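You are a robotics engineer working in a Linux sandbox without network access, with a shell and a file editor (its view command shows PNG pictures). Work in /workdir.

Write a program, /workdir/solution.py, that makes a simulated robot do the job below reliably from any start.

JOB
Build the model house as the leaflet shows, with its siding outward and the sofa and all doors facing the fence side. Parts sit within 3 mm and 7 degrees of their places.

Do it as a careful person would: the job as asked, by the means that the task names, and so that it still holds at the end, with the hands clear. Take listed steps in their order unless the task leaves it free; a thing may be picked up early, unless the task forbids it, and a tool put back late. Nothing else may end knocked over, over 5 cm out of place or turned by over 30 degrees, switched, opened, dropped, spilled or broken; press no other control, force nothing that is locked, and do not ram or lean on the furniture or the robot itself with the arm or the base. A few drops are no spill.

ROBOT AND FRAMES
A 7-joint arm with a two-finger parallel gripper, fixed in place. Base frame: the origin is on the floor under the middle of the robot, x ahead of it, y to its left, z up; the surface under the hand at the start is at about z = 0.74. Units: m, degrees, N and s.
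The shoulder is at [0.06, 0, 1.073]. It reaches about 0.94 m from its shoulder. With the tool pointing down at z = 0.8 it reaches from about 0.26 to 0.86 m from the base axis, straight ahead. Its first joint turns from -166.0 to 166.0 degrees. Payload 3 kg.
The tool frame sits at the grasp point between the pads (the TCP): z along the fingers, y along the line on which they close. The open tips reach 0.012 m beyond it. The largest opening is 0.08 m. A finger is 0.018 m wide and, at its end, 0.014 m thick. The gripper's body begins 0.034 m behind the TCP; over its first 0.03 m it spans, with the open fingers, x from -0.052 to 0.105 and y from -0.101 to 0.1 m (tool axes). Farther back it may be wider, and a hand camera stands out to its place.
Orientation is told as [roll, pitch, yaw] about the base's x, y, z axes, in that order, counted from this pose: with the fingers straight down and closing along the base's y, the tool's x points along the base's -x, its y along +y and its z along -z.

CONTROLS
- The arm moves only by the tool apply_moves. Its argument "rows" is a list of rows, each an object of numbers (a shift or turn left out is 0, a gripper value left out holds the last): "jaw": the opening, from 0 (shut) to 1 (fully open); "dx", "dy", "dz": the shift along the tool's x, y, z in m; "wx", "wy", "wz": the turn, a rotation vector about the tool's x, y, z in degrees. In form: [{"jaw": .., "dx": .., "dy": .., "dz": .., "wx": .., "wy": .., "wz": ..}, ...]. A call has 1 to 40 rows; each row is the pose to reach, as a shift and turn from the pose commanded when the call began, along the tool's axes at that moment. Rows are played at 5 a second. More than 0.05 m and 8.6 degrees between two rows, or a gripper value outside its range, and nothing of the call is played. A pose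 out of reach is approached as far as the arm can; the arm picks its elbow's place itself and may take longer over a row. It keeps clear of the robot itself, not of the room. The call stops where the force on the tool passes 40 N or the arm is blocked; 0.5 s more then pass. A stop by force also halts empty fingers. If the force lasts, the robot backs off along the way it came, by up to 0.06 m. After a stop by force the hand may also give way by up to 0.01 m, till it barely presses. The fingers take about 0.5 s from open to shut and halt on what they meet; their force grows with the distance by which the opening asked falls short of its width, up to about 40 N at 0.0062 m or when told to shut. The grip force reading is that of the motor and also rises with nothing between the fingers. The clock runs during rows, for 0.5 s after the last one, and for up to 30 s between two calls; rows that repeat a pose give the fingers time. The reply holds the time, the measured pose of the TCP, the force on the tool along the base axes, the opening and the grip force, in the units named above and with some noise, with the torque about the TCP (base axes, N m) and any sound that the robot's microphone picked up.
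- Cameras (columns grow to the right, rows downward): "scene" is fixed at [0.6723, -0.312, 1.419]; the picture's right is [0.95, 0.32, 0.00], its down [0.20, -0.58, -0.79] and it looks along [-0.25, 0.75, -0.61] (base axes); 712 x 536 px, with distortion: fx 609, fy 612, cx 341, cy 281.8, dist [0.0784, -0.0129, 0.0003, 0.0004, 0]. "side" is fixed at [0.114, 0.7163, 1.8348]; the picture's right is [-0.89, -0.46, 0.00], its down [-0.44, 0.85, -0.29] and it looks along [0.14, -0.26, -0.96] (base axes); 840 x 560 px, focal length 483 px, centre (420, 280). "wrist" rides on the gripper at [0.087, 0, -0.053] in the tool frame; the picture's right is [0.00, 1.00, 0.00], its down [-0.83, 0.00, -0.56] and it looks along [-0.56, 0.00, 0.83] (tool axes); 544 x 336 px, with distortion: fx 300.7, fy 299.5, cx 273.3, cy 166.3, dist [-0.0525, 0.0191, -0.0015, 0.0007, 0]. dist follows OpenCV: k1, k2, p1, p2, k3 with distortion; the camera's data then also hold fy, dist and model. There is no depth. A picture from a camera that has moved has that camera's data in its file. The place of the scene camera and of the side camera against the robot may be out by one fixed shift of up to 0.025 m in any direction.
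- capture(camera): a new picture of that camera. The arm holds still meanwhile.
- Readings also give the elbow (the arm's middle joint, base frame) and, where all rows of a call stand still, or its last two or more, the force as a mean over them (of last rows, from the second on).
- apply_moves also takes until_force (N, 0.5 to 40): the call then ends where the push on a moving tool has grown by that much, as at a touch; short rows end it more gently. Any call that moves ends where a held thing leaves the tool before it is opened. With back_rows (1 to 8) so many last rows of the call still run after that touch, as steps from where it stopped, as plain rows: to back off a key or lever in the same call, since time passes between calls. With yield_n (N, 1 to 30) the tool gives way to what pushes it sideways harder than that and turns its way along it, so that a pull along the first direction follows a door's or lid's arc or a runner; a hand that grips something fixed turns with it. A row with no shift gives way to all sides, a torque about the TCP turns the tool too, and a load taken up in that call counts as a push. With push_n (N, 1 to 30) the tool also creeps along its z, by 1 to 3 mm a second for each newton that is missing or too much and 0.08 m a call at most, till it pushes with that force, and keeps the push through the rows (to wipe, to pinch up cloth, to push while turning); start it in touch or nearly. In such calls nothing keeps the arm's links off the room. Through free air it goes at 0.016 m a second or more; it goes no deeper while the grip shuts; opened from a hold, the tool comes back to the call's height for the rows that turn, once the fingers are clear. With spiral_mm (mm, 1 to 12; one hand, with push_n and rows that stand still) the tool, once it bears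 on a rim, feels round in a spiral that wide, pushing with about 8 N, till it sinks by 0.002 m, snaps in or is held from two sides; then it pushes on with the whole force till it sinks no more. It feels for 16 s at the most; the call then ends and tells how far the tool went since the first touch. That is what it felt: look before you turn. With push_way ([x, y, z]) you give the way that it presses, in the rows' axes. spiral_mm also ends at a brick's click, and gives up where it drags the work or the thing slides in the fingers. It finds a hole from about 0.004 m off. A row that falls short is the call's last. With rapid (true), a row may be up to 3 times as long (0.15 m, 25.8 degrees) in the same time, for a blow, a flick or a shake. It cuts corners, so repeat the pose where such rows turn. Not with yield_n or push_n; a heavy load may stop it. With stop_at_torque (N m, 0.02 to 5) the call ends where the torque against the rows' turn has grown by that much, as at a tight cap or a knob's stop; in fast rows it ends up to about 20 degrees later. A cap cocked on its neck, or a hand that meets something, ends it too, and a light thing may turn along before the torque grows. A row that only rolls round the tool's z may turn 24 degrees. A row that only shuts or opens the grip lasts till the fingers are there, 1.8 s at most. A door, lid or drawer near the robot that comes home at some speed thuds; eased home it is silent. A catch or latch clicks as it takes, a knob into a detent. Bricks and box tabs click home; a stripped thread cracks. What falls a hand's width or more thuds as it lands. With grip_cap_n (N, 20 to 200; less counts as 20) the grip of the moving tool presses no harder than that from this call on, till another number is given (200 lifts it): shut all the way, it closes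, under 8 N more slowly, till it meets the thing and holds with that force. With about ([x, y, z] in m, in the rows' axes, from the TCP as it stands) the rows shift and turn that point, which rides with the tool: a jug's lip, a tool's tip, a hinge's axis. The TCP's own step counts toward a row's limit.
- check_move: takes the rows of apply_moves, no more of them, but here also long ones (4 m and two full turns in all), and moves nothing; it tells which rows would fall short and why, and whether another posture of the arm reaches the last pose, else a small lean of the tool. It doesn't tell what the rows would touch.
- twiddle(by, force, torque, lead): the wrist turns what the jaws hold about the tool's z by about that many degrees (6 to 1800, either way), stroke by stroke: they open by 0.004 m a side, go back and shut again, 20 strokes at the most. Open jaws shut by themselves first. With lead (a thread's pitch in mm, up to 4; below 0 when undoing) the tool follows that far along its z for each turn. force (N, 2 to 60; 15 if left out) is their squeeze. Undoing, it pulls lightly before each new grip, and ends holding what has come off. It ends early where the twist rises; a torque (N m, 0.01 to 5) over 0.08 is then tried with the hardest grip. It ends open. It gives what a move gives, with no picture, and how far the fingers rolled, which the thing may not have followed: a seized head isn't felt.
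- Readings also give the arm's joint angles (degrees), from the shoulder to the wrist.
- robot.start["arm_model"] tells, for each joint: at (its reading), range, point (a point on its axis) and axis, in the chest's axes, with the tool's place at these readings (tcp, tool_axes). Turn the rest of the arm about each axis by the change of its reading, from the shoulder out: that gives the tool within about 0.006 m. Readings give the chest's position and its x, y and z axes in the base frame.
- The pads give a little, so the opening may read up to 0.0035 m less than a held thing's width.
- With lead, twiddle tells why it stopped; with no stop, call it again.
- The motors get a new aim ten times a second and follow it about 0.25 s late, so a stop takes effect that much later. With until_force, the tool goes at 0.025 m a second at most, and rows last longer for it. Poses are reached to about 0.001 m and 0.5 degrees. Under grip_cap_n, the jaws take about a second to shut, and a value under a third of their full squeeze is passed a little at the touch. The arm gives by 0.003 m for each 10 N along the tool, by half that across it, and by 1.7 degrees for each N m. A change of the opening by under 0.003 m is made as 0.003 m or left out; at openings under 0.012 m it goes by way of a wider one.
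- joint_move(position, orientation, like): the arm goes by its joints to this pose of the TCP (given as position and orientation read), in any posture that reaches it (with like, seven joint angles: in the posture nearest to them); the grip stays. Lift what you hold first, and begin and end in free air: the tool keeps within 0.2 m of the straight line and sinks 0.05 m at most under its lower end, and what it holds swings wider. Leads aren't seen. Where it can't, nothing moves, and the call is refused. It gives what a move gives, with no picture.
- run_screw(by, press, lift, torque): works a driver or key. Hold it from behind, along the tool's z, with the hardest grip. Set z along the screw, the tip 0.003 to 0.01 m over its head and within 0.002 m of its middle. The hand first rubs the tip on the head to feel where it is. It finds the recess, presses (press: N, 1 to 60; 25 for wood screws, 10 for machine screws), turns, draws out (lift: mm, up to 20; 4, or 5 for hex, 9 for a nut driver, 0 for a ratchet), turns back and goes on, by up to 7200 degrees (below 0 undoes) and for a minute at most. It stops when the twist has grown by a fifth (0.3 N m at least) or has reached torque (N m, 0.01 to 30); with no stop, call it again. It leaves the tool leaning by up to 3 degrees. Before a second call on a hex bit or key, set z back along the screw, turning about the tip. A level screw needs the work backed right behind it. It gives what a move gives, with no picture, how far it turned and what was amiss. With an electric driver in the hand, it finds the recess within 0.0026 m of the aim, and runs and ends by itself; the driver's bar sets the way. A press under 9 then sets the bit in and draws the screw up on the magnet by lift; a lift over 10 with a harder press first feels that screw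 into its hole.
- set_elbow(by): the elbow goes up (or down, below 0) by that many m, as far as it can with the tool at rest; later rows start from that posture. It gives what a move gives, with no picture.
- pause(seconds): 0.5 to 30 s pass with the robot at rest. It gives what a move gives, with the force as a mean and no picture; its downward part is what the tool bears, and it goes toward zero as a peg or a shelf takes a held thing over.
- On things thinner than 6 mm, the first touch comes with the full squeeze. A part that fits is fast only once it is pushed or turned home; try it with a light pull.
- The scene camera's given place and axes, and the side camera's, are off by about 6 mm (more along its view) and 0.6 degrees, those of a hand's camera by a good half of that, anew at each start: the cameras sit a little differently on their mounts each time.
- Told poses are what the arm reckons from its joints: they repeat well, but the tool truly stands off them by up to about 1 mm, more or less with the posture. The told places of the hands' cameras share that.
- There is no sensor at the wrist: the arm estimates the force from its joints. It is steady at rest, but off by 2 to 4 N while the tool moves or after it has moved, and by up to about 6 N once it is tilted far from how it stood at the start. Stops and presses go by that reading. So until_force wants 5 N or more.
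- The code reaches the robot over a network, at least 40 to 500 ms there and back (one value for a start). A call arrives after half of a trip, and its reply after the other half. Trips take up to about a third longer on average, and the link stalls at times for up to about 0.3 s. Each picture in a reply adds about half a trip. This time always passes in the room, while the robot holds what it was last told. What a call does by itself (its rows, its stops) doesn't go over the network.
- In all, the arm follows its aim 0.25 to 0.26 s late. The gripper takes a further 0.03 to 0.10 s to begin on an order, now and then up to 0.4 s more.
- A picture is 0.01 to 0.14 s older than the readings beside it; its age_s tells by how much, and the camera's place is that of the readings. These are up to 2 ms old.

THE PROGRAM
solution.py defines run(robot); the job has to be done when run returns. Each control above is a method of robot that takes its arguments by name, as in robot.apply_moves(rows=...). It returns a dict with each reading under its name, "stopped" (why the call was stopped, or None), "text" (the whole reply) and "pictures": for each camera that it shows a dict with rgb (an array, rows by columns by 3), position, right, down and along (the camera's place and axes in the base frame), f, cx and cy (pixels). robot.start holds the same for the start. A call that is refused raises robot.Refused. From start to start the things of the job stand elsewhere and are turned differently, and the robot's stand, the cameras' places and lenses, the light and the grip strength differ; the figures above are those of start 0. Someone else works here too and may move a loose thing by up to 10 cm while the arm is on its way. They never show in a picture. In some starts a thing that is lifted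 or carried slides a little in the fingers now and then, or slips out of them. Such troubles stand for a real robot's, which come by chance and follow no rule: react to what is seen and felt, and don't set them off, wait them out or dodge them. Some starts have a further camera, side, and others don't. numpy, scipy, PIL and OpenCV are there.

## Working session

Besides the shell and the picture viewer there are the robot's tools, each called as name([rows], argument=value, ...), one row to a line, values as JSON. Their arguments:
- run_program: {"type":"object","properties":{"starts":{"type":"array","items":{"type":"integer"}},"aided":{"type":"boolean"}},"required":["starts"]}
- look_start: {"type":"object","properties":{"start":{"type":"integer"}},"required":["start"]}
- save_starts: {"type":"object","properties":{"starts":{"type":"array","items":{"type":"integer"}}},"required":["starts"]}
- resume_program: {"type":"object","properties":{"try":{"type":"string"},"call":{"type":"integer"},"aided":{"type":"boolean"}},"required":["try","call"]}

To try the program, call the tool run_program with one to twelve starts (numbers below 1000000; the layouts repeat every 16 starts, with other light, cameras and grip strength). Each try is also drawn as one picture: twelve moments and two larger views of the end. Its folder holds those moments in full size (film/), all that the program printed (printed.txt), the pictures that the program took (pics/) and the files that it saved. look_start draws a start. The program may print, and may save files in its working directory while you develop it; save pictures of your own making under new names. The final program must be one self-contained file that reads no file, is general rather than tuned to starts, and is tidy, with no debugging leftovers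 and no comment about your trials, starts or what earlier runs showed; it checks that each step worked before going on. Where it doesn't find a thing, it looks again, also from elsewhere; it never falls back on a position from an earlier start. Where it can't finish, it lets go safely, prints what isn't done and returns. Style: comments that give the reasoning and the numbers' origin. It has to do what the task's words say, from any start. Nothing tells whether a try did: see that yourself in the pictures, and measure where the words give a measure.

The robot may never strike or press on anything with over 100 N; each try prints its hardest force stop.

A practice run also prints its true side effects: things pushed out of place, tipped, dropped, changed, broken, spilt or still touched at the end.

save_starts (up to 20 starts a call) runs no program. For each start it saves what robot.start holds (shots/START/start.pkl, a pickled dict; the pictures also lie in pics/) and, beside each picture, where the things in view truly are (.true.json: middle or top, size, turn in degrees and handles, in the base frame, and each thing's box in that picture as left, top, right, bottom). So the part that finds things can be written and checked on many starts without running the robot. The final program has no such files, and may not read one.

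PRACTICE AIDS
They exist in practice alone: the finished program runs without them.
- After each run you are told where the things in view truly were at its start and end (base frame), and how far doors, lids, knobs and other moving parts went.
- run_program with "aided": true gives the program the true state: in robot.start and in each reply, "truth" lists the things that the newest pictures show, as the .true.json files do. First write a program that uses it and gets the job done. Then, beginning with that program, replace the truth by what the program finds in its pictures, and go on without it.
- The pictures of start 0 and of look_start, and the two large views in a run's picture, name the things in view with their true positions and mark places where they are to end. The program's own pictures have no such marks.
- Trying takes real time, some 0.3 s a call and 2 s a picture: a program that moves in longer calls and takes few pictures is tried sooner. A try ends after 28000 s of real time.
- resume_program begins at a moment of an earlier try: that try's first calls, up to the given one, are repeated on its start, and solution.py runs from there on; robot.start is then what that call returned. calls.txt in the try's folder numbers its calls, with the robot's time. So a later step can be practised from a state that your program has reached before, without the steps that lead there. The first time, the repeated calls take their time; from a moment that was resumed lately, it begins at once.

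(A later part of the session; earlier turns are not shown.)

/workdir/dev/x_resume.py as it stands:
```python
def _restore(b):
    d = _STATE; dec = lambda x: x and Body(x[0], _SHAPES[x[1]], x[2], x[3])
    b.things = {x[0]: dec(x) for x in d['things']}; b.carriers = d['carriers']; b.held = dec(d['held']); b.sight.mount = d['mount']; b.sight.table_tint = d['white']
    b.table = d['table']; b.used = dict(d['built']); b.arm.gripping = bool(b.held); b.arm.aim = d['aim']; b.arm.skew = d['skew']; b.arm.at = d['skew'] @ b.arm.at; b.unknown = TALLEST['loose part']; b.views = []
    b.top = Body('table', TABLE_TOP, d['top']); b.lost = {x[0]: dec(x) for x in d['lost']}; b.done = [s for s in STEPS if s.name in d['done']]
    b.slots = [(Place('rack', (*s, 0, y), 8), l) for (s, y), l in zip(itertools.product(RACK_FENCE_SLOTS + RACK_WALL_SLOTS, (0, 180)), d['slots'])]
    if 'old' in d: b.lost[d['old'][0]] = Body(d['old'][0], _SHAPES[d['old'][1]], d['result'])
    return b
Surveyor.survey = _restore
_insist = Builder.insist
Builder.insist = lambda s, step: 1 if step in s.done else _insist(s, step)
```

```bash
cd /workdir && cat src/c_view.py src/d_find.py
```

```text
# ---------------------------------------------------------------- pictures

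# The hand camera's told place in the tool frame (columns: right, down, along).
# Its true place differs at each start and is measured, see Sight.mount.
TOLD_MOUNT = pose((0.0868, 0, -0.0531)) @ turn(Y, -34.19) @ turn(Z, 90)
MOUNT_LEEWAY = (3, 3, 3, 0.4, 0.4, 0.4)   # mm and degrees, as the robot's data sheet says
FULL_OPENING = 0.08
FINGER_ROW = 245   # the fingers never reach above this row of the picture


# Each paint against the bare table: log(red / green), log(blue / green) and log(brightness),
# then the spread of the three over lit and shaded faces.
PAINTS = {
    "green": (-0.33, -0.49, -0.45, 0.09, 0.10, 0.45), "wood": (0.19, -0.33, -0.45, 0.05, 0.07, 0.55),
    "yellow": (0.07, -0.50, -0.30, 0.045, 0.11, 0.70), "blue": (-0.33, 0.46, -0.90, 0.17, 0.14, 0.55),
    "brick": (0.20, -0.16, -0.80, 0.06, 0.06, 0.40), "dark": (0.00, 0.04, -0.98, 0.07, 0.07, 0.28),
    "slate": (-0.03, 0.06, -0.60, 0.04, 0.04, 0.28), "hole": (0.20, -0.10, -1.80, 0.20, 0.20, 0.45),
    "orange": (0.59, -0.70, -0.60, 0.13, 0.20, 0.45), "red": (0.63, -0.06, -1.05, 0.16, 0.09, 0.55),
    "door": (1.15, -0.02, -0.80, 0.28, 0.14, 0.60), "glass": (-0.24, 0.21, -0.55, 0.10, 0.09, 0.60),
    "water": (-0.80, 0.30, -0.35, 0.28, 0.10, 0.45), "steel": (-0.02, 0.035, -0.42, 0.028, 0.028, 0.28),
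    "white": (0.00, 0.02, -0.10, 0.04, 0.04, 0.45), "grey": (-0.01, 0.015, -0.25, 0.05, 0.06, 0.45),
    "paper": (0.00, 0.02, 0.40, 0.05, 0.05, 0.30), "table": (0.00, 0.00, -0.10, 0.04, 0.04, 0.45),
}


class Body:
    """A shape at a pose: in the base frame, or in the tool frame while it is held."""

    def __init__(self, name, shape, at, held=False):
        self.name, self.shape, self.at, self.held = name, shape, at, held

    def moved(self, at, held=None):
        return Body(self.name, self.shape, at, self.held if held is None else held)


FINGER, OTHER_FINGER = make_finger(1), make_finger(-1)


def fingers(opening):
    return [Body("fingers", FINGER, shift(y=opening / 2), held=True),
            Body("fingers", OTHER_FINGER, shift(y=-opening / 2), held=True)]


class View:
    """One picture, with the pose of the tool and the jaws' opening when it was taken."""

    def __init__(self, picture, opening=0.08):
        self.rgb = picture["rgb"].astype(np.float32)
        self.smooth = cv2.GaussianBlur(self.rgb, (0, 0), 0.6)
        self.focal = np.array([picture["f"], picture.get("fy", picture["f"])])
        self.centre = np.array([picture["cx"], picture["cy"]])
        self.dist = np.array(picture.get("dist", np.zeros(5)), float)
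        axes = np.c_[picture["right"], picture["down"], picture["along"]]
        self.told = pose(picture["position"], Rotation.from_matrix(axes).as_matrix())
        self.tool = self.told @ inv(TOLD_MOUNT)
        self.opening = opening
        self.size = np.array(self.rgb.shape[1::-1])
        red, green, blue = cv2.split(np.log(self.smooth + 6))
        self.tint = np.dstack([red - green, blue - green, (red + green + blue) / 3])
        self._ridges = {}

    def ridges(self, slack):
        """For eight directions, how surely an edge across it lies within slack pixels."""
        if slack not in self._ridges:
            level = cv2.blur(self.smooth.mean(2), (7, 7))[..., None] + 40
            gx, gy = (cv2.Sobel(self.smooth, -1, i, 1 - i) / 8 * 100 / level for i in (1, 0))
            steps = np.array([np.linalg.norm(gx * np.cos(a) + gy * np.sin(a), axis=2)
                              for a in np.arange(8) * np.pi / 8])
            steps = np.maximum(steps - 1.5 * np.roll(steps, 4, axis=0) - 1, 0)
            disc = cv2.getStructuringElement(cv2.MORPH_ELLIPSE, (2 * slack - 1,) * 2)
            self._ridges[slack] = np.array([
                cv2.GaussianBlur(cv2.dilate(s / (s + 2), disc), (0, 0), 0.6 * slack) for s in steps], np.float16)
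        return self._ridges[slack]

    def pixels(self, points):
        """Projects points given in the camera's frame; also tells which fall in the picture."""
        depth = np.maximum(points[:, 2], 1e-3)
        x, y = np.clip(points[:, 0] / depth, -2, 2), np.clip(points[:, 1] / depth, -2, 2)
        k1, k2, p1, p2, k3 = self.dist
        r2 = x * x + y * y
        gain = 1 + r2 * (k1 + r2 * (k2 + r2 * k3))
        uv = np.c_[x * gain + 2 * p1 * x * y + p2 * (r2 + 2 * x * x),
                   y * gain + 2 * p2 * x * y + p1 * (r2 + 2 * y * y)] * self.focal + self.centre
        return uv, (points[:, 2] > 0.02) & (r2 < 1.6) & ((uv > 2) & (uv < self.size - 3)).all(1)


def way_of(normal):
    """Which of a View's eight ridge pictures holds the edges with these normals."""
    return np.round(np.arctan2(normal[..., 1], normal[..., 0]) * 8 / np.pi).astype(int) % 8


def sample(image, uv):
    """Bilinear values of an image at pixel positions of any array shape."""
    spots = np.ascontiguousarray(uv, np.float32).reshape(-1, 2)
    count = len(spots)
    spots = np.r_[spots, np.zeros((-count % 512 + 512, 2), np.float32)].reshape(-1, 512, 2)
    values = cv2.remap(image, spots, None, cv2.INTER_LINEAR, borderMode=cv2.BORDER_REPLICATE)
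    return values.reshape(-1, *image.shape[2:])[:count].reshape(uv.shape[:-1] + image.shape[2:])


def find_edges(view, uv, normal, reach):
    """Looks along each normal for a step in colour; gives its offset (px) and strength."""
    offsets = np.arange(-reach - 2.0, reach + 2.01, 0.5)
    tangent = normal[:, ::-1] * [-1, 1]
    grid = uv[:, None] + offsets[:, None] * normal[:, None]
    profile = sum(sample(view.smooth, grid + side * tangent[:, None]) for side in (-1, 0, 1)) / 3
    slope = np.linalg.norm(profile[:, 2:] - profile[:, :-2], axis=2)
    slope = slope / (profile[:, 1:-1].mean((1, 2))[:, None] + 40) * 100
    offsets = offsets[1:-1]
    peak = np.zeros_like(slope, bool)
    peak[:, 1:-1] = (slope[:, 1:-1] >= slope[:, :-2]) & (slope[:, 1:-1] > slope[:, 2:])
    # Of several steps the nearer one wins unless the other is much stronger.
    merit = peak * np.sqrt(slope) * np.exp(-0.5 * (offsets / (0.7 * reach)) ** 2)
    best = np.clip(merit.argmax(1), 1, len(offsets) - 2)
    rows = np.arange(len(uv))
    left, mid, right = (slope[rows, best + k] for k in (-1, 0, 1))
    fine = 0.25 * (left - right) / np.minimum(left - 2 * mid + right, -1e-6)
    return offsets[best] + np.clip(fine, -0.25, 0.25), mid * peak[rows, best]


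class Sight:
    """Lays shapes over pictures and fits their poses to the edges seen."""
    WEAKEST = 2.5   # a step of this strength just stands out from the grain

    def __init__(self):
        self.mount = TOLD_MOUNT.copy()
        self.table_tint = np.zeros(3)

    def in_camera(self, view, body):
        return inv(self.mount) @ (body.at if body.held else inv(view.tool) @ body.at)

    def unhidden(self, view, points, body, others):
        """Which of these points of a body (camera frame) no finger or other body covers."""
        free = np.ones(len(points), bool)
        for other in [body, *others, *fingers(view.opening)]:
            if other is body or other.name != body.name:
                back = inv(self.in_camera(view, other))
                # Other things count a little larger, to keep their outlines out of the search.
                grow = -0.25 * MM if other is body else other.shape.halo
                free &= other.shape.first_hit(back[:3, 3], apply(back, points), grow) == 1
        return free

    def outline(self, view, body, others, spacing=3.0):
        """Visible edge samples: indices, camera points, pixels and normals in the picture."""
        shape, at = body.shape, self.in_camera(view, body)
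        rays = unit(shape.points - inv(at)[:3, 3])
        f1, f2 = -(rays * shape.n1).sum(1), -(rays * shape.n2).sum(1)
        rim = (f1 > 0) != (f2 > 0)
        depth = np.maximum(shape.points @ at[2, :3] + at[2, 3], 0.02)
        across = np.cross(rays, shape.along)
        length = np.linalg.norm(across, axis=1) * shape.EDGE_STEP * MM * view.focal[0] / depth
        # An inner edge of a face seen at a grazing angle melts into that face's other edge.
        keep = (rim | ((np.minimum(f1, f2) > 0.1) & ~shape.rim_only)) & (shape.rank < length / spacing)
        index = np.flatnonzero(keep)
        out = unit(shape.n1[index] + shape.n2[index])
        across = unit(across[index])
        across *= np.where((across * out).sum(1) < 0, -1, 1)[:, None]
        own = shape.points[index] + shape.bevel[index, None] * np.where(rim[index, None], across, out)
        points = apply(at, own)
        uv, good = view.pixels(points)
        good[good] = self.unhidden(view, apply(at, shape.sharp[index[good]]), body, others)
        index, points, uv = index[good], points[good], uv[good]
        ahead = view.pixels(points + shape.along[index] @ at[:3, :3].T * 0.1 * MM)[0]
        return index, points, uv, unit(ahead - uv)[:, ::-1] * [-1, 1]

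    def measure(self, view, body, others, reach, spacing=3.0):
        """Edge offsets (px), their weights, and their slopes by a small move in the camera frame."""
        index, points, uv, normal = self.outline(view, body, others, spacing)
        offset, strength = find_edges(view, uv, normal, reach)
        weight = np.clip((strength - self.WEAKEST) / (3 * self.WEAKEST), 0, 1)
        by_shift = np.c_[normal, -(normal * points[:, :2]).sum(1) / points[:, 2]]
        by_shift *= view.focal[0] / points[:, 2:]
        return index, offset, weight, np.c_[by_shift, np.cross(points, by_shift)]

    def fit(self, views, body, others, leeway, reaches=(5, 3, 2), calibrate=False, known=()):
        """Moves a body onto its edges in the views; with calibrate, the camera's mount too.

        leeway: how far it may be from where it stands, in mm along and degrees about the axes
        of its parent frame. Returns the moved body and the spread of its pose, in the same units.
        """
        scale = np.tile([MM] * 3 + [np.radians(1)] * 3, 2)
        leeway = np.r_[leeway, MOUNT_LEEWAY if calibrate else np.full(6, 1e-4)]
        moved = np.zeros(12)
        for reach in reaches:
            for _ in range(6):
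                pivot = pose(apply(body.at, body.shape.middle))
                lhs, rhs = np.diag(leeway ** -2.0), -moved / leeway ** 2
                for view, thing in itertools.product(views, [body, *known]):
                    index, offset, weight, slope = self.measure(view, thing, others, reach)
                    weight = weight / (1 + (offset / (0.35 * reach)) ** 2) ** 2 / 0.4 ** 2
                    # The samples of one edge share its error, which is larger on a rounded edge.
                    shared = (0.1 * MM + 0.25 * thing.shape.bevel[index]) * np.linalg.norm(slope[:, :3], axis=1)
                    line = thing.shape.line_of[index]
                    weight = weight / (1 + (shared ** 2 + 0.1 ** 2) * np.bincount(line, weight)[line])
                    by_body = slope @ carry_over(self.in_camera(view, body.moved(pivot)))
                    rows = np.c_[by_body * (thing is body), -slope] * scale
                    lhs += rows.T @ (rows * weight[:, None])
                    rhs += rows.T @ (weight * offset)
                step = np.linalg.solve(lhs, rhs)
                moved += step
                body = body.moved(pivot @ from_step((step * scale)[:6]) @ inv(pivot) @ body.at)
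                if calibrate:
                    self.mount = self.mount @ from_step((step * scale)[6:])
                if np.abs(step).max() < 0.025 * reach:
                    break
        return body, np.sqrt(np.diag(np.linalg.inv(lhs)))[:6]

    def take_white(self, views):
        """The table is the commonest plain grey; its tint stands for the light and the camera."""
        tints = np.concatenate([v.tint[:FINGER_ROW:4, ::4].reshape(-1, 3) for v in views])
        for width in (0.25, 0.08):
            plain = (np.abs(tints - self.table_tint)[:, :2] < width).all(1) & (tints[:, 2] > np.log(45))
            self.table_tint = np.median(tints[plain], axis=0)

    def likeness(self, tints, paints):
        """From 0 to 1: how well tints (last axis) match a paint, or a row of paints."""
        known = np.array([PAINTS[p] for p in np.atleast_1d(paints)], np.float32).reshape(-1, 6)
        off = (tints - self.table_tint.astype(np.float32) - known[:, :3]) / known[:, 3:]
        return np.exp(-0.25 * (off * off).sum(-1))

    def spots_in_view(self, view, body, others):
        """Camera points and paints of the spots that the camera has a fair look at."""
        shape, at = body.shape, self.in_camera(view, body)
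        points = apply(at, shape.spot_points)
        good = view.pixels(points)[1] & ((unit(points) * (shape.spot_normals @ at[:3, :3].T)).sum(1) < -0.25)
        good[good] = self.unhidden(view, points[good], body, others)
        return points[good], shape.spot_paints[good]

    def paint_match(self, views, body, others):
        """The likeness of each spot in view, and the spots' paints."""
        seen = [(view, *self.spots_in_view(view, body, others)) for view in views]
        return (np.concatenate([self.likeness(sample(v.tint, v.pixels(points)[0]), paints)
                                for v, points, paints in seen]),
                np.concatenate([paints for _, _, paints in seen]))

    def quality(self, views, body, others):
        """The shares of its edges and of its paint that are where they should be,
        and how many more of its edge samples are found than chance would find."""
        found = [self.measure(view, body, others, 2) for view in views]
        edges = np.concatenate([weight * np.exp(-offset ** 2 / 2) for _, offset, weight, _ in found])
        paint, _ = self.paint_match(views, body, others)
        return edges.sum() / (len(edges) + 10), (paint.sum() + 1) / (len(paint) + 2), (edges - 0.3).sum()

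    def shows(self, views, body, others):
        """Whether enough of a body would be in the pictures to judge it by."""
        return sum(len(self.outline(view, body, others)[0]) for view in views) > 40

    def search(self, views, body, others, starts, span, step, axes, keep):
        """Slides the body about each starting pose, along two axes; gives the best poses."""
        line = np.arange(-int(span / step), int(span / step) + 1) * step
        grid = (line[:, None, None] * axes[0] + line[:, None] * axes[1]).reshape(-1, 3)
        found = []
        for start in starts:
            trial, sums = body.moved(start), np.zeros((4, len(grid)))
            for view in views:
                distance = np.linalg.norm(apply(self.in_camera(view, trial), body.shape.middle))
                slack = int(np.clip(0.5 * step * view.focal[0] / distance + 0.7, 1, 8))
                moves = grid @ self.in_camera(view, body.moved(np.eye(4)))[:3, :3].T
                _, edge_points, _, normal = self.outline(view, trial, others, spacing=1.5 + 2.5 * slack)
                spot_points, paints = self.spots_in_view(view, trial, others)
                points = np.r_[edge_points, spot_points]
                uv, inside = view.pixels((moves[:, None] + points).reshape(-1, 3))
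                u, v = np.round(uv * inside[:, None]).astype(int).T.reshape(2, len(grid), len(points))
                inside, n = inside.reshape(u.shape), len(edge_points)
                edges = view.ridges(slack)[way_of(normal), v[:, :n], u[:, :n]] * inside[:, :n].astype(float)
                paint = self.likeness(view.tint[v[:, n:], u[:, n:]], paints) * inside[:, n:]
                sums += [edges.sum(1), inside[:, :n].sum(1), paint.sum(1), inside[:, n:].sum(1)]
            score = sums[0] / (sums[1] + 6) + (sums[2] + 0.5) / (sums[3] + 2)
            found.append((score.max(), pose(grid[score.argmax()]) @ start))
        best = []
        for _, at in sorted(found, key=lambda f: -f[0]):
            if len(best) < keep and all(apart(at, b)[0] > 2.5 * step or apart(at, b)[1] > 25 for b in best):
                best.append(at)
        return best


def carry_over(a):
    """Takes a small move (shift, turn) given in a pose's own frame to its parent frame."""
    out = np.zeros((6, 6))
    out[:3, :3] = out[3:, 3:] = a[:3, :3]
    out[:3, 3:] = np.cross(a[:3, 3], a[:3, :3].T).T
    return out
# ---------------------------------------------------------------- finding things

RESTING = (5, 5, 0.4, 0.15, 0.15, 6)   # leeway of a thing that stands on something level
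CELL = 4 * MM


def grid_step(shape):
    return float(np.clip(shape.radius / 14, 1.5 * MM, 10 * MM))


def turned_about_middle(shape, at, axis, angles):
    pivot = pose(apply(at, shape.middle))
    return [pivot @ turn(axis, angle) @ inv(pivot) @ at for angle in angles]


def turn_step(shape):
    """An angle that moves the shape's rim by a little more than a step of the search."""
    return np.degrees(1.6 * grid_step(shape) / shape.radius)


class Finder(Sight):
    """Finds shapes in pictures: first by their paint, then by their edges."""

    def patches(self, view, paints):
        if paints == ("steel",):
            # Grey on the grey table: a patch that is darker and bluer than a plain table round it.
            tint = view.tint - self.table_tint.astype(np.float32)
            own, around = cv2.GaussianBlur(tint, (0, 0), 2), cv2.medianBlur(
                np.clip(tint * 100 + 128, 0, 255).astype(np.uint8), 41) / np.float32(100) - 1.28
            odd = np.clip((own - around) @ [-10, 10, -1.5], 0, 1)
            return (odd * (np.abs(own) < (0.1, 0.1, 0.9)).all(2)
                    * (np.abs(around) < (0.04, 0.04, 0.55)).all(2)).astype(np.float32)
        return np.max([self.likeness(view.tint, paint) for paint in paints], axis=0)

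    def covered(self, view, bodies):
        """The pixels that these bodies or the fingers take up."""
        mask = np.zeros(view.rgb.shape[:2], np.uint8)
        mask[FINGER_ROW:] = 1
        for body in bodies:
            for corners in body.shape.corners:
                points = apply(self.in_camera(view, body), corners)
                if points[:, 2].min() > 0.03:
                    cv2.fillConvexPoly(mask, cv2.convexHull(view.pixels(points)[0].astype(np.int32)), 1)
        return cv2.dilate(mask, np.ones((5, 5), np.uint8)).astype(np.float32)

    def from_above(self, views, images, centre, span, height, others=()):
        """Cells of a level plane, and the mean of what the images show there beside the others."""
        line = np.arange(-span, span, CELL)
        cells = np.stack(np.meshgrid(centre[0] + line, centre[1] + line, [height]), -1).reshape(-1, 3)
        total, looks = np.zeros((2, len(cells)))
        for view, image in zip(views, images):
            uv, inside = view.pixels(apply(inv(view.tool @ self.mount), cells))
            inside[inside] = sample(self.covered(view, others), uv[inside]) < 0.5
            total[inside] += sample(image, uv[inside])
            looks += inside
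        return cells, (total / (looks + 0.6)).reshape(len(line), -1)

    def seeds(self, views, shape, height, centre, span, others):
        """Places where all views that look there see a patch of its paint, the best first."""
        patches = [self.patches(view, shape.paints) for view in views]
        cells, level = self.from_above(views, patches, centre, span, height, others)
        width = np.sort(shape.high - shape.low)[1] / CELL
        level = ndimage.gaussian_filter(level, width / 4)
        # A small thing is a patch on its own, not a piece of a large one.
        level = level - 0.7 * ndimage.gaussian_filter(level, width)
        peaks = np.flatnonzero((level == ndimage.maximum_filter(level, max(width, 5))) & (level > 0.02))
        return cells[peaks[np.argsort(-level.ravel()[peaks])]]

    def best_views(self, views, point, count):
        """The nearest views that have a point well inside their picture."""
        ranked = []
        for view in views:
            own = apply(inv(view.tool @ self.mount), [point])
            (u, v), inside = (a[0] for a in view.pixels(own))
            edge = min(u, view.size[0] - u, v, FINGER_ROW + 40 - v)
            if inside and edge > 0:
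                ranked.append((np.linalg.norm(own) + 0.3 * max(0, 1 - edge / 60), view))
        return [view for _, view in sorted(ranked, key=lambda r: r[0])[:count]]

    def judge(self, views, body, others):
        return Finding(body, *self.quality(views, body, others))

    def locate(self, views, body, others, starts, span, leeway=RESTING, axes=(X, Y), keep=3):
        """Searches about these poses and fits the best; gives Findings, the best first."""
        shape, step, out = body.shape, grid_step(body.shape), []
        for at in self.search(views, body, others, starts, span, step, axes, keep):
            if step > 2.5 * MM:
                near = turned_about_middle(shape, at, np.cross(*axes), np.linspace(-1, 1, 9) * turn_step(shape))
                at = self.search(views, body, others, near, 1.6 * step, step / 4, axes, keep=1)[0]
            out.append(self.judge(views, self.fit(views, body.moved(at), others, leeway, (4, 2))[0], others))
        return sorted(out, key=lambda f: -f.merit)

    def either_way(self, views, body, others):
        """A standing body fitted as it is and turned round, the better Finding first."""
        both = []
        for at in (body.at, body.at @ turn(Z, 180)):
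            both += self.locate(views, body, others, [at], 2 * grid_step(body.shape) + 0.1 * body.shape.radius)[:1]
        return sorted(both, key=lambda f: -f.merit)

    def standing_near(self, views, body, others, floor, point, span):
        """The best Finding of a body that stands upright near a point, turned any way."""
        shape = body.shape
        start = shift(point[0], point[1], floor - shape.low[2]) @ pose(-shape.middle * [1, 1, 0])
        starts = turned_about_middle(shape, start, Z, np.arange(0, shape.period + 1e-3, turn_step(shape)))
        return self.locate(views, body, others, starts, span)[0]


class Finding:
    def __init__(self, body, edges, paint, support=0):
        self.body, self.edges, self.paint, self.support = body, edges, paint, support
        # The right paint alone proves little: the table is as pale as a fence.
        self.merit = edges + min(paint, 1.7 * edges)
```

```bash
cd /workdir && cat src/d_trace.py; cat dev/hooks.py; cat dev/build.py; cat dev/mc.py
```

```text
# ---------------------------------------------------------------- finding a part that has fallen
# It may lie any way, on anything. So many thousand poses are tried against
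# whatever the pictures show that the known things don't explain.

@functools.cache
def coat_of(shape, count=700):
    """Points on a shape's surface with their normals and paints; any leading share is spread evenly."""
    hulls, dice = [ConvexHull(corners) for corners in shape.corners], np.random.default_rng(0)
    faces = np.concatenate([hull.points[hull.simplices] for hull in hulls])
    areas = np.linalg.norm(np.cross(faces[:, 1] - faces[:, 0], faces[:, 2] - faces[:, 0]), axis=1) / 2
    pick = dice.choice(len(faces), 8 * count, p=areas / areas.sum())
    points = (dice.dirichlet(np.ones(3), len(pick))[..., None] * faces[pick]).sum(1)
    normals = np.concatenate([hull.equations[:, :3] for hull in hulls])[pick]
    bare = shape.clearance(points + 0.2 * MM * normals) > 0
    coat, order, free = np.c_[points, 0.01 * normals][bare], [0], np.inf
    while len(order) < count:
        free = np.minimum(free, np.linalg.norm(coat - coat[order[-1]], axis=1))
        order.append(free.argmax())
    nearest = cKDTree(np.c_[shape.spot_points, 0.01 * shape.spot_normals] * [1, 1, 1, 3, 3, 3]).query(
        coat[order] * [1, 1, 1, 3, 3, 3])[1]
    return coat[order, :3], coat[order, 3:] / 0.01, shape.spot_paints[nearest], areas.sum() * bare.mean()


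def cast(eye, ends, bodies):
    """For each sight line, the share of it that is free, and the index of the body that it meets."""
    shares = np.array([body.shape.first_hit(apply(inv(body.at), eye), apply(inv(body.at), ends)) for body in bodies])
    return shares.min(0), shares.argmin(0)


def carried(poses, points):
    """Points at each of many poses, as (axis, pose, point)."""
    return (poses[:, :3, :3] @ points.T + poses[:, :3, 3:]).transpose(1, 0, 2)


class Ground:
    """The heights of the known things round a point."""

    def __init__(self, bodies, centre, span, floor):
        self.bodies, self.floor = bodies, floor
        self.corner, line = centre[:2] - span, np.arange(0, 2 * span, CELL)
        self.cells = np.stack(np.meshgrid(*(self.corner[:, None] + line), [floor], indexing="ij"), -1)[:, :, 0]
        eye = np.r_[centre[:2], floor + 100]   # so far up that its sight lines are upright
        self.cells[..., 2] += 100 * (1 - cast(eye, self.cells.reshape(-1, 3), bodies)[0].reshape(len(line), -1))
        # A point within a cell of a wall's side may lie beside that wall or on it.
        self.low, self.high = (f(self.cells[..., 2], 3) for f in (ndimage.minimum_filter, ndimage.maximum_filter))

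    def gaps(self, poses, shape):
        """How far a shape at each pose is over the things at most and at least, and over the table."""
        x, y, z = carried(poses, np.r_[shape.hull[::1 + len(shape.hull) // 24], coat_of(shape)[0][:60]])
        i, j = (np.clip(np.round((a - low) / CELL).astype(int), 0, len(self.low) - 1)
                for a, low in zip((x, y), self.corner))
        return (z - self.low[i, j]).min(1), (z - self.high[i, j]).min(1), z.min(1) - self.floor

    def amiss(self, poses, shape, entry):
        """By how much each pose floats, or sinks in deeper than a slot would let it."""
        most, least, table = self.gaps(poses, shape)
        return np.maximum(0, np.max([least - 2 * MM, -most - entry - 1 * MM, -table - 1 * MM], axis=0))


class Backdrop:
    """A picture, at half size, as evidence for a shape against the known things."""
    DOUBT = 0.1       # how alike a paint counts at worst
    CHANCE = 0.25     # what a line scores in the ridges by chance
    USUAL = 0.3       # the distance from which a picture counts as one
    EDGE_WORTH = 0.012   # an edge found weighs as much as a strip of paint this wide

    def __init__(self, sight, view, shape, others):
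        self.view, self.shape, self.camera = view, shape, view.tool @ sight.mount
        others = [body.moved(view.tool @ body.at, False) if body.held else body
                  for body in [*others, *fingers(view.opening)]]
        tint = view.tint[::2, ::2].reshape(-1, 3)
        size = view.tint[::2, ::2].shape[:2]
        lens = np.r_[np.c_[np.diag(view.focal), view.centre], [[0, 0, 1]]]
        rays = cv2.undistortPoints(2.0 * np.indices(size)[::-1].reshape(2, -1).T[:, None].copy(), lens, view.dist)
        rays = np.c_[rays[:, 0], np.ones(len(tint))] @ self.camera[:3, :3].T
        depth, met = cast(self.camera[:3, 3], self.camera[:3, 3] + rays, others)
        explained, plain = np.zeros((2, len(tint)), np.float32)
        known_edges = np.zeros((8, *size), np.uint8)
        for k, body in enumerate(others):
            own = np.flatnonzero((met == k) & (depth < 1))
            if len(own) and body.shape.paints:
                points = apply(inv(body.at), self.camera[:3, 3] + depth[own, None] * rays[own])
                spots = cKDTree(body.shape.spot_points).query(points, k=4)[1]
                for paint in set(body.shape.spot_paints):
                    near = (body.shape.spot_paints == paint)[spots].any(1)
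                    explained[own] = np.maximum(explained[own], near * sight.likeness(tint[own], paint))
                plain[own] = 1
                _, _, uv, normal = sight.outline(view, body, others, spacing=2)
                for aside in (-1, 0, 1):
                    known_edges[(way_of(normal) + aside) % 8, *(uv[:, ::-1] / 2).astype(int).T] = 1
        square = np.ones((3, 3), np.uint8)
        explained, plain = cv2.dilate(explained.reshape(size), square), cv2.erode(plain.reshape(size), square)
        self.depth = cv2.dilate(depth.reshape(size).astype(np.float32), square)
        self.paints, self.paint_of = np.unique(coat_of(shape)[2], return_inverse=True)
        self.colour = np.array([np.log((sight.likeness(tint, paint).reshape(size) + self.DOUBT)
                                       / (explained + self.DOUBT)) * plain for paint in self.paints])
        self.open = plain * (1 - np.array([cv2.dilate(mask, square) for mask in known_edges]))
        self.edges = {slack: (view.ridges(slack)[:, ::2, ::2] - self.CHANCE) * self.open for slack in (2, 4)}

    def lookup(self, points):
        """Rows and columns of camera points (axis first), whether they are in sight, and their pixels."""
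        uv, inside = self.view.pixels(points.reshape(3, -1).T)
        column, row = (uv.T * inside / 2 + 0.5).astype(int).reshape(2, *points.shape[1:])
        inside = inside.reshape(row.shape) & (points[2] < self.depth[row, column] + 2 * MM)
        return row, column, inside

    def oddness(self, points):
        """How much the picture looks like a piece of the shape at these points; NaN where they are hidden."""
        image = np.maximum(self.colour.max(0), 0) + 2 * np.maximum(self.edges[2].max(0), 0)
        row, column, inside = self.lookup(apply(inv(self.camera), points).T)
        return np.where(inside, image[row, column], np.nan)

    def score(self, poses, count, slack):
        """The evidence for each pose, from so many samples of paint and of edge."""
        shape, poses = self.shape, (inv(self.camera) @ poses).astype(np.float32)
        eyes = -(poses[:, None, :3, 3] @ poses[:, :3, :3])[:, 0]
        points, normals, _, area = coat_of(shape)
        facing = np.maximum(eyes @ normals[:count].T - (normals * points).sum(1)[:count], 0)
        points = carried(poses, points[:count])
        row, column, inside = self.lookup(points)
        # Each sample counts by the pixels that it stands for.
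        paint = self.colour[self.paint_of[:count], row, column] * inside * facing * self.USUAL ** 2 / points[2] ** 3
        k = np.argsort(shape.rank)[:count]
        f1, f2 = (eyes @ n[k].T - (n[k] * shape.points[k]).sum(1) > 0 for n in (shape.n1, shape.n2))
        points, ahead = carried(poses, shape.sharp[k]), (poses[:, :3, :3] @ shape.along[k].T).transpose(1, 0, 2)
        ahead = ahead[:2] - points[:2] * ahead[2] / points[2]
        row, column, inside = self.lookup(points)
        edges = self.edges[slack][way_of(np.stack([-ahead[1], ahead[0]], -1)), row, column] * np.hypot(*ahead)
        edges = edges * inside * ((f1 != f2) | (f1 & ~shape.rim_only[k])) * self.USUAL / points[2]
        return paint.mean(1) + edges.mean(1) * len(shape.points) * MM * self.EDGE_WORTH / area


class Tracer(Finder):
    """Finds a part however it lies."""
    dice = np.random.default_rng(0)

    def scattered(self, backdrops, shape, ground, count):
        """Poses of all kinds that rest on the ground where the pictures show something odd."""
        width = np.sort(shape.high - shape.low)[1]
        odd = np.array([b.oddness(ground.cells.reshape(-1, 3) + 0.2 * width * Z) for b in backdrops])
        odd = (np.nansum(odd, 0) / (np.isfinite(odd).sum(0) + 1)).reshape(ground.low.shape)
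        odd = ndimage.gaussian_filter(odd, width / CELL / 3).ravel() ** 4 + 1e-12
        poses = np.tile(np.eye(4), (count, 1, 1))
        # Half of them lie level on a side; the others lean, as against something.
        lean = self.dice.normal(size=(count, 3)) * [0.35, 0.35, 0] * (np.arange(count) % 2)[:, None]
        turns = Rotation.from_rotvec(lean) * Rotation.from_rotvec(np.outer(self.dice.uniform(0, 2 * np.pi, count), Z))
        poses[:, :3, :3] = turns.as_matrix() @ self.dice.choice(SQUARE_TURNS, count)
        poses[:, :3, 3] = (self.dice.choice(ground.cells.reshape(-1, 3), count, p=odd / odd.sum())
                           - poses[:, :3, :3] @ shape.middle)
        poses[:, 2, 3] -= ground.gaps(poses, shape)[0]
        return poses

    def shaken(self, poses, shape, size, copies):
        """Copies of each pose, moved at random by about this size; the first copy stays."""
        moves = self.dice.normal(size=(len(poses), copies, 6)) * size * np.repeat([1, 1 / shape.radius], 3)
        moves *= self.dice.uniform(0.2, 1.5, (len(poses), copies, 1))
        moves[:, ::2, 2:5] = moves[:, 0] = 0
        out = np.repeat(poses[:, None], copies, axis=1)
        out[..., :3, :3] = Rotation.from_rotvec(moves[..., 3:].reshape(-1, 3)).as_matrix().reshape(
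            -1, copies, 3, 3) @ out[..., :3, :3]
        out[..., :3, 3] += moves[..., :3] + (poses[:, None, :3, :3] - out[..., :3, :3]) @ shape.middle
        return out

    def trace(self, views, body, others, ground, hints, entry):
        """The best Finding of a part. hints: poses that it is likely to have; entry: how deep it may sit."""
        shape, sizes = body.shape, body.shape.high - body.shape.low
        backdrops = [Backdrop(self, view, shape, ground.bodies) for view in views]
        # A part turned over within its own outline looks much the same.
        flips = np.array([pose(shape.middle - rot @ shape.middle, rot) for rot in SQUARE_TURNS
                          if (np.abs(np.abs(rot @ sizes) - sizes) < 0.45 * sizes).all()])

        def score(poses, count, slack):
            return np.concatenate([sum(b.score(some, count, slack) for b in backdrops)
                                   - ground.amiss(some, shape, entry) / (20 * MM)
                                   for some in np.array_split(poses, 1 + len(poses) * count // 100000)])

        def bettered(poses, keep, size, count, slack):
            poses = poses[np.argsort(-score(poses, count, slack))[:keep]]
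            for shrink in (1, 1, 0.8, 0.8, 0.6, 0.6, 0.45, 0.45):
                tries = self.shaken(poses, shape, shrink * size, 24)
                best = score(tries.reshape(-1, 4, 4), count, slack).reshape(len(poses), -1).argmax(1)
                poses = tries[np.arange(len(poses)), best]
            return poses[np.argsort(-score(poses, count, slack))]

        def best_fit(poses):
            bodies = [self.fit(views, body.moved(at), others, (3, 3, 3, 4, 4, 4), (5, 3, 2))[0] for at in poses]
            found = [self.judge(views, b, others) for b in bodies]
            totals = score(np.array([b.at for b in bodies]), 700, 2) + [f.merit for f in found]
            self.log = sorted(['%.2f e%.2f p%.2f' % (t, f.edges, f.paint) for t, f in zip(totals, found)])[::-1][:4]
            return found[totals.argmax()]

        coarse = 2 * MM + shape.radius / 12
        poses = bettered(self.scattered(backdrops, shape, ground, 30000), 80, coarse, 100, 4)
        poses = np.r_[(distinct(poses, shape, 5)[:, None] @ flips).reshape(-1, 4, 4), hints]
        poses = bettered(distinct(bettered(poses, 60, 0.6 * coarse, 250, 4), shape, 10), 10, 0.25 * coarse, 700, 2)
        best = best_fit(distinct(poses, shape, 4)).body.at
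        poses = bettered(distinct(best @ flips, shape, 24), 5, 0.25 * coarse, 700, 2)
        return best_fit([best, *poses])


def misplacement(shape, at, goal):
    """How far a part is from another pose, or from one that looks the same: as a pose in that one's frame."""
    off = inv(goal) @ at
    yaw = yaw_of(off)
    return turn(Z, (wrap(yaw, shape.period) if shape.period else 0) - yaw) @ off


def distinct(poses, shape, count):
    """The first few of these poses that really differ."""
    out = []
    for at in poses:
        offs = (misplacement(shape, at, other) for other in out)
        if len(out) < count and all(np.abs(apply(off, shape.hull) - shape.hull).max() > 0.3 * shape.radius
                                    for off in offs):
            out.append(at)
    return np.array(out)
_wrap(Surveyor, 'candidates', after=lambda s, r, c, v, name, *a: L('cand', name, [_F(f) for f in r]))
_wrap(Surveyor, 'confirm', after=lambda s, r, c, v, f: L('  confirm', f.body.name, r is not None))
_wrap(Surveyor, 'calibrate', after=lambda s, r, c: L('calibrated', fmt(inv(TOLD_MOUNT) @ s.sight.mount), 'table %.4f' % s.table, _vs_truth(s.things['base'], s)))
_wrap(Surveyor, 'survey', after=lambda s, r, c: (L('surveyed', [(_sn(b.shape), round(wrap(yaw_of(b.at) - yaw_of(s.things['rack'].at)))) for b in s.things.values() if 'wall' in b.name]), _dump(s, 'survey')))
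_wrap(Mover, 'go_round', before=lambda s, *a: L('GO ROUND'))
def _lean(t): return np.degrees(np.arccos(-t[2, 2] * 0.99999)) * (1 if t[2, 0] > 0 else -1)
def _leg(s, leg):
    g = leg.grasp; t = leg.start.at @ leg.take.like @ g.tool
    L('TAKE', leg.start.name, 'c%.1f w%.0f a%d at %s lean %.0f j7 %.0f up %s' % (leg.cost, g.width / MM, g.area, np.round(g.tool[:3, 3] / MM), _lean(t), reach_for(t)[0][6], np.round(leg.start.at[2, :3], 2)))
_wrap(Builder, 'take', before=_leg, after=lambda s, r, c, leg: L('  taken w %.1f off %s' % (s.arm.width / MM, fmt(s.held.at @ leg.grasp.tool))))
def _sd(s, place):
    h = s.hold_at(place)
    if h and place.carrier in (None, 'rack') or h and abs(_lean(s.goal(place) @ h.like @ s.leg.grasp.tool)) > 5: L('  TO', place.carrier, np.round(place.at[:2, 3] / MM), 'up', np.round(place.rest[2, :3], 2), 'lean %.0f' % _lean(s.goal(place) @ h.like @ s.leg.grasp.tool))
_wrap(Builder, 'set_down', before=_sd)
_wrap(Builder, 'do', before=lambda s, step: _dump(s, 'do_' + step.name.replace(' ', '_')))
_wrap(Tracker, 'see_part', after=lambda s, r, c, v, n: (L('  see_part', _F(r), fmt(inv(s.things[n].at) @ r.body.at), _vs_truth(r.body, s)), _dump(s, 'part')))
_wrap(Tracker, 'see_stand', before=lambda s, v, n: (s.things[n], _S['n']), after=lambda s, r, c, v, n: L('  see_stand' if c[1] == _S['n'] else '  STAND SOUGHT', n, _F(s.sight.judge(v, s.things[n], s.others(n))), fmt(inv(c[0].at) @ s.things[n].at)))
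_wrap(Tracker, 'seen_at', after=lambda s, r, c, v, n, p: (L('  PLACED' if r else '  NOT PLACED', n, _F(s.found), fmt(inv(s.things[n].at) @ s.found.body.at), _vs_truth(s.found.body, s)), len(v) <= 2 and _dump(s, 'placed')))
def _after_go(s, r, c, path, opening=None, row=0, **o):
    if o.get('until_force'): L('  push%d' % o['until_force'], 'ok' if r else 'STOP', 'at-end %s F %s' % (np.round((s.at[:3, 3] - path[-1][:3, 3]) * 1000, 1), s.force))
_wrap(Arm, 'go', after=_after_go)
_wrap(Tracker, 'see_held', before=lambda s, v, blocked: s.held, after=lambda s, r, c, v, blocked: (L('  see_held', _F(s.sight.judge([v], s.held, s.others(c.name))), fmt(s.held.at @ inv(c.at)), 'MOVED' if np.abs(apply(s.held.at, c.shape.hull) - apply(c.at, c.shape.hull)).max() > 0.002 else '', _vs_truth(s.held.moved(s.arm.at @ s.held.at), s)), _dump(s, 'held')))
_wrap(Arm, 'feel_down', before=lambda s, *a: s.at, after=lambda s, r, c, *a: L('  SPIRAL', np.round((s.at - c)[:3, 3] * 1000, 1), fmt(inv(c) @ s.at)))
_wrap(Surveyor, 'fences_on', after=lambda s, r, c, *a: L('  fences_on', [_F(f) for f in r]))
_wrap(Surveyor, 'walls_on', after=lambda s, r, c, *a: L('  walls_on', [_F(f) for f in r]))
_wrap(Arm, 'look', after=lambda s, r, c: setattr(r, 'n', _S['n']))
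def _traced(sight, r, c, views, body, others, ground, hints, entry):
    b = _S['b']; L('  trace', body.name, sight.log, np.round(apply(r.body.at, body.shape.middle), 3), 'up', np.round(r.body.at[2, :3], 2), _vs_truth(r.body, b))
    _dump(b, 'trace', views=[(v.n, v.opening) for v in views], old=(body.name, _sn(body.shape), body.at), corner=ground.corner, span=len(ground.low) * CELL / 2, hints=hints, entry=entry, result=r.body.at)
_wrap(Tracer, 'trace', after=_traced)
_wrap(Builder, '__init__', after=lambda s, r, c, robot: _S.update(b=s))
_wrap(Builder, 'finish', after=lambda s, r, c: (L('DONE', len(s.done), 'MB', __import__('resource').getrusage(0).ru_maxrss // 1024), _dump(s, 'end')))
_print = print
def print(*a, **k):
    if 'file' not in k: L('PRINT', *a)
    _print(*a, **k)
"""build.py [final] [state=RUN:N] [extra dev modules]: concatenates src modules (+ logging unless final) into solution.py"""
import sys,os,glob,base64
parts=[open(f).read().strip('\n') for f in sorted(glob.glob('/workdir/src/*.py'))]
args=sys.argv[1:]
if 'final' not in args:
    parts.append(open('/workdir/dev/x_log.py').read().replace('#HOOKS',open('/workdir/dev/hooks.py').read()))
    for m in args:
        if m.startswith('state='):
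            r,n=m[6:].split(':'); f=sorted(glob.glob(f'/workdir/runs/{r}*/st/{int(n):03d}_*.pkl'))[0]; print(f)
            parts.append('import base64\n_STATE=pickle.loads(base64.b64decode(%r))\n'%base64.b64encode(open(f,'rb').read())+open('/workdir/dev/x_resume.py').read())
        else: parts.append(open(f'/workdir/dev/{m}.py').read())
open('/workdir/solution.py','w').write('\n\n\n'.join(parts)+'\n')
compile(open('/workdir/solution.py').read(),'solution.py','exec')
"""mc.py seed count: random landing places -> is there a route?"""
exec(open('/workdir/dev/why.py').read())
RUNS=['018_start0','018_start3','018_start5','018_start6','020_start14','020_start17','020_start25']
def case(seed):
    rng=np.random.default_rng(seed); run=RUNS[rng.integers(len(RUNS))]; step=STEPS[rng.integers(len(STEPS))]
    b=offline(run,find_state(run,'do_'+step.name.replace(' ','_')+'.'[:0]),'do_'+step.name.replace(' ','_')); fake_slots(b)
    name=[t.name for t in b.things.values() if t.shape is step.shape and t.name not in b.used.values()][0]; part=b.things[name]; sh=part.shape
    a,z=part.at[:3,3],b.goal(step.place)[:3,3]; others=[*b.others(name),b.top]
    rests=[r for r,c in rests_of(sh) if np.abs(r[:3,:3]).max(0).min()>0.999]; thin=sh not in LOOSE.values()
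    if thin: rests=[r for r in rests if abs(r[2,1])>0.9]
    if name in ('attic floor','house roof'): rests=rests[:1]
    for _ in range(500):
        share=rng.choice([rng.uniform(),0,1],p=[0.5,0.15,0.35]); p=a+share*(z-a)+rng.normal(size=3)*0.025
        rest=rests[0] if not thin and rng.uniform()<0.5 else rests[rng.integers(len(rests))]
        at=flat(p[0],p[1],2,rng.uniform(0,360))@rest; P=apply(at,skin_of(sh)); low=P[P[:,2]<2.0015]
        ends=P*[1,1,0]+[0,0,0.5]; eye=np.r_[p[:2],100]; H=100-99.5*cast(eye,ends,others)[0]; drop=(P[:,2]-H).min(); lowH=H[P[:,2]<2.0015]
        on=low[np.abs(2-drop-lowH)<0.002]
        if len(on)<0.7*len(low) or 2-drop>0.9 or 2-drop<0.7: continue
        b.put(part.moved(raised(at,-drop))); return b,run,step,name
if __name__=='__main__':
    for seed in map(int,sys.argv[1:]) if len(sys.argv)!=3 else range(int(sys.argv[1]),int(sys.argv[2])):
        c=case(seed)
        if not c: continue
        b,run,step,name=c; t=time.time(); part=b.things[name]; r=b.route(part,step.place)
        print(seed,run[4:],step.name,'in base',np.round(apply(inv(b.things['base'].at)@part.at,part.shape.middle)/MM),'up',np.round(part.at[2,:3]),leg_text(b,r),'%.0fs'%(time.time()-t),flush=True)
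```

```bash
cd /workdir && cp -r src bak/src_021 && python dev/build.py
```

```text
(no output)
```

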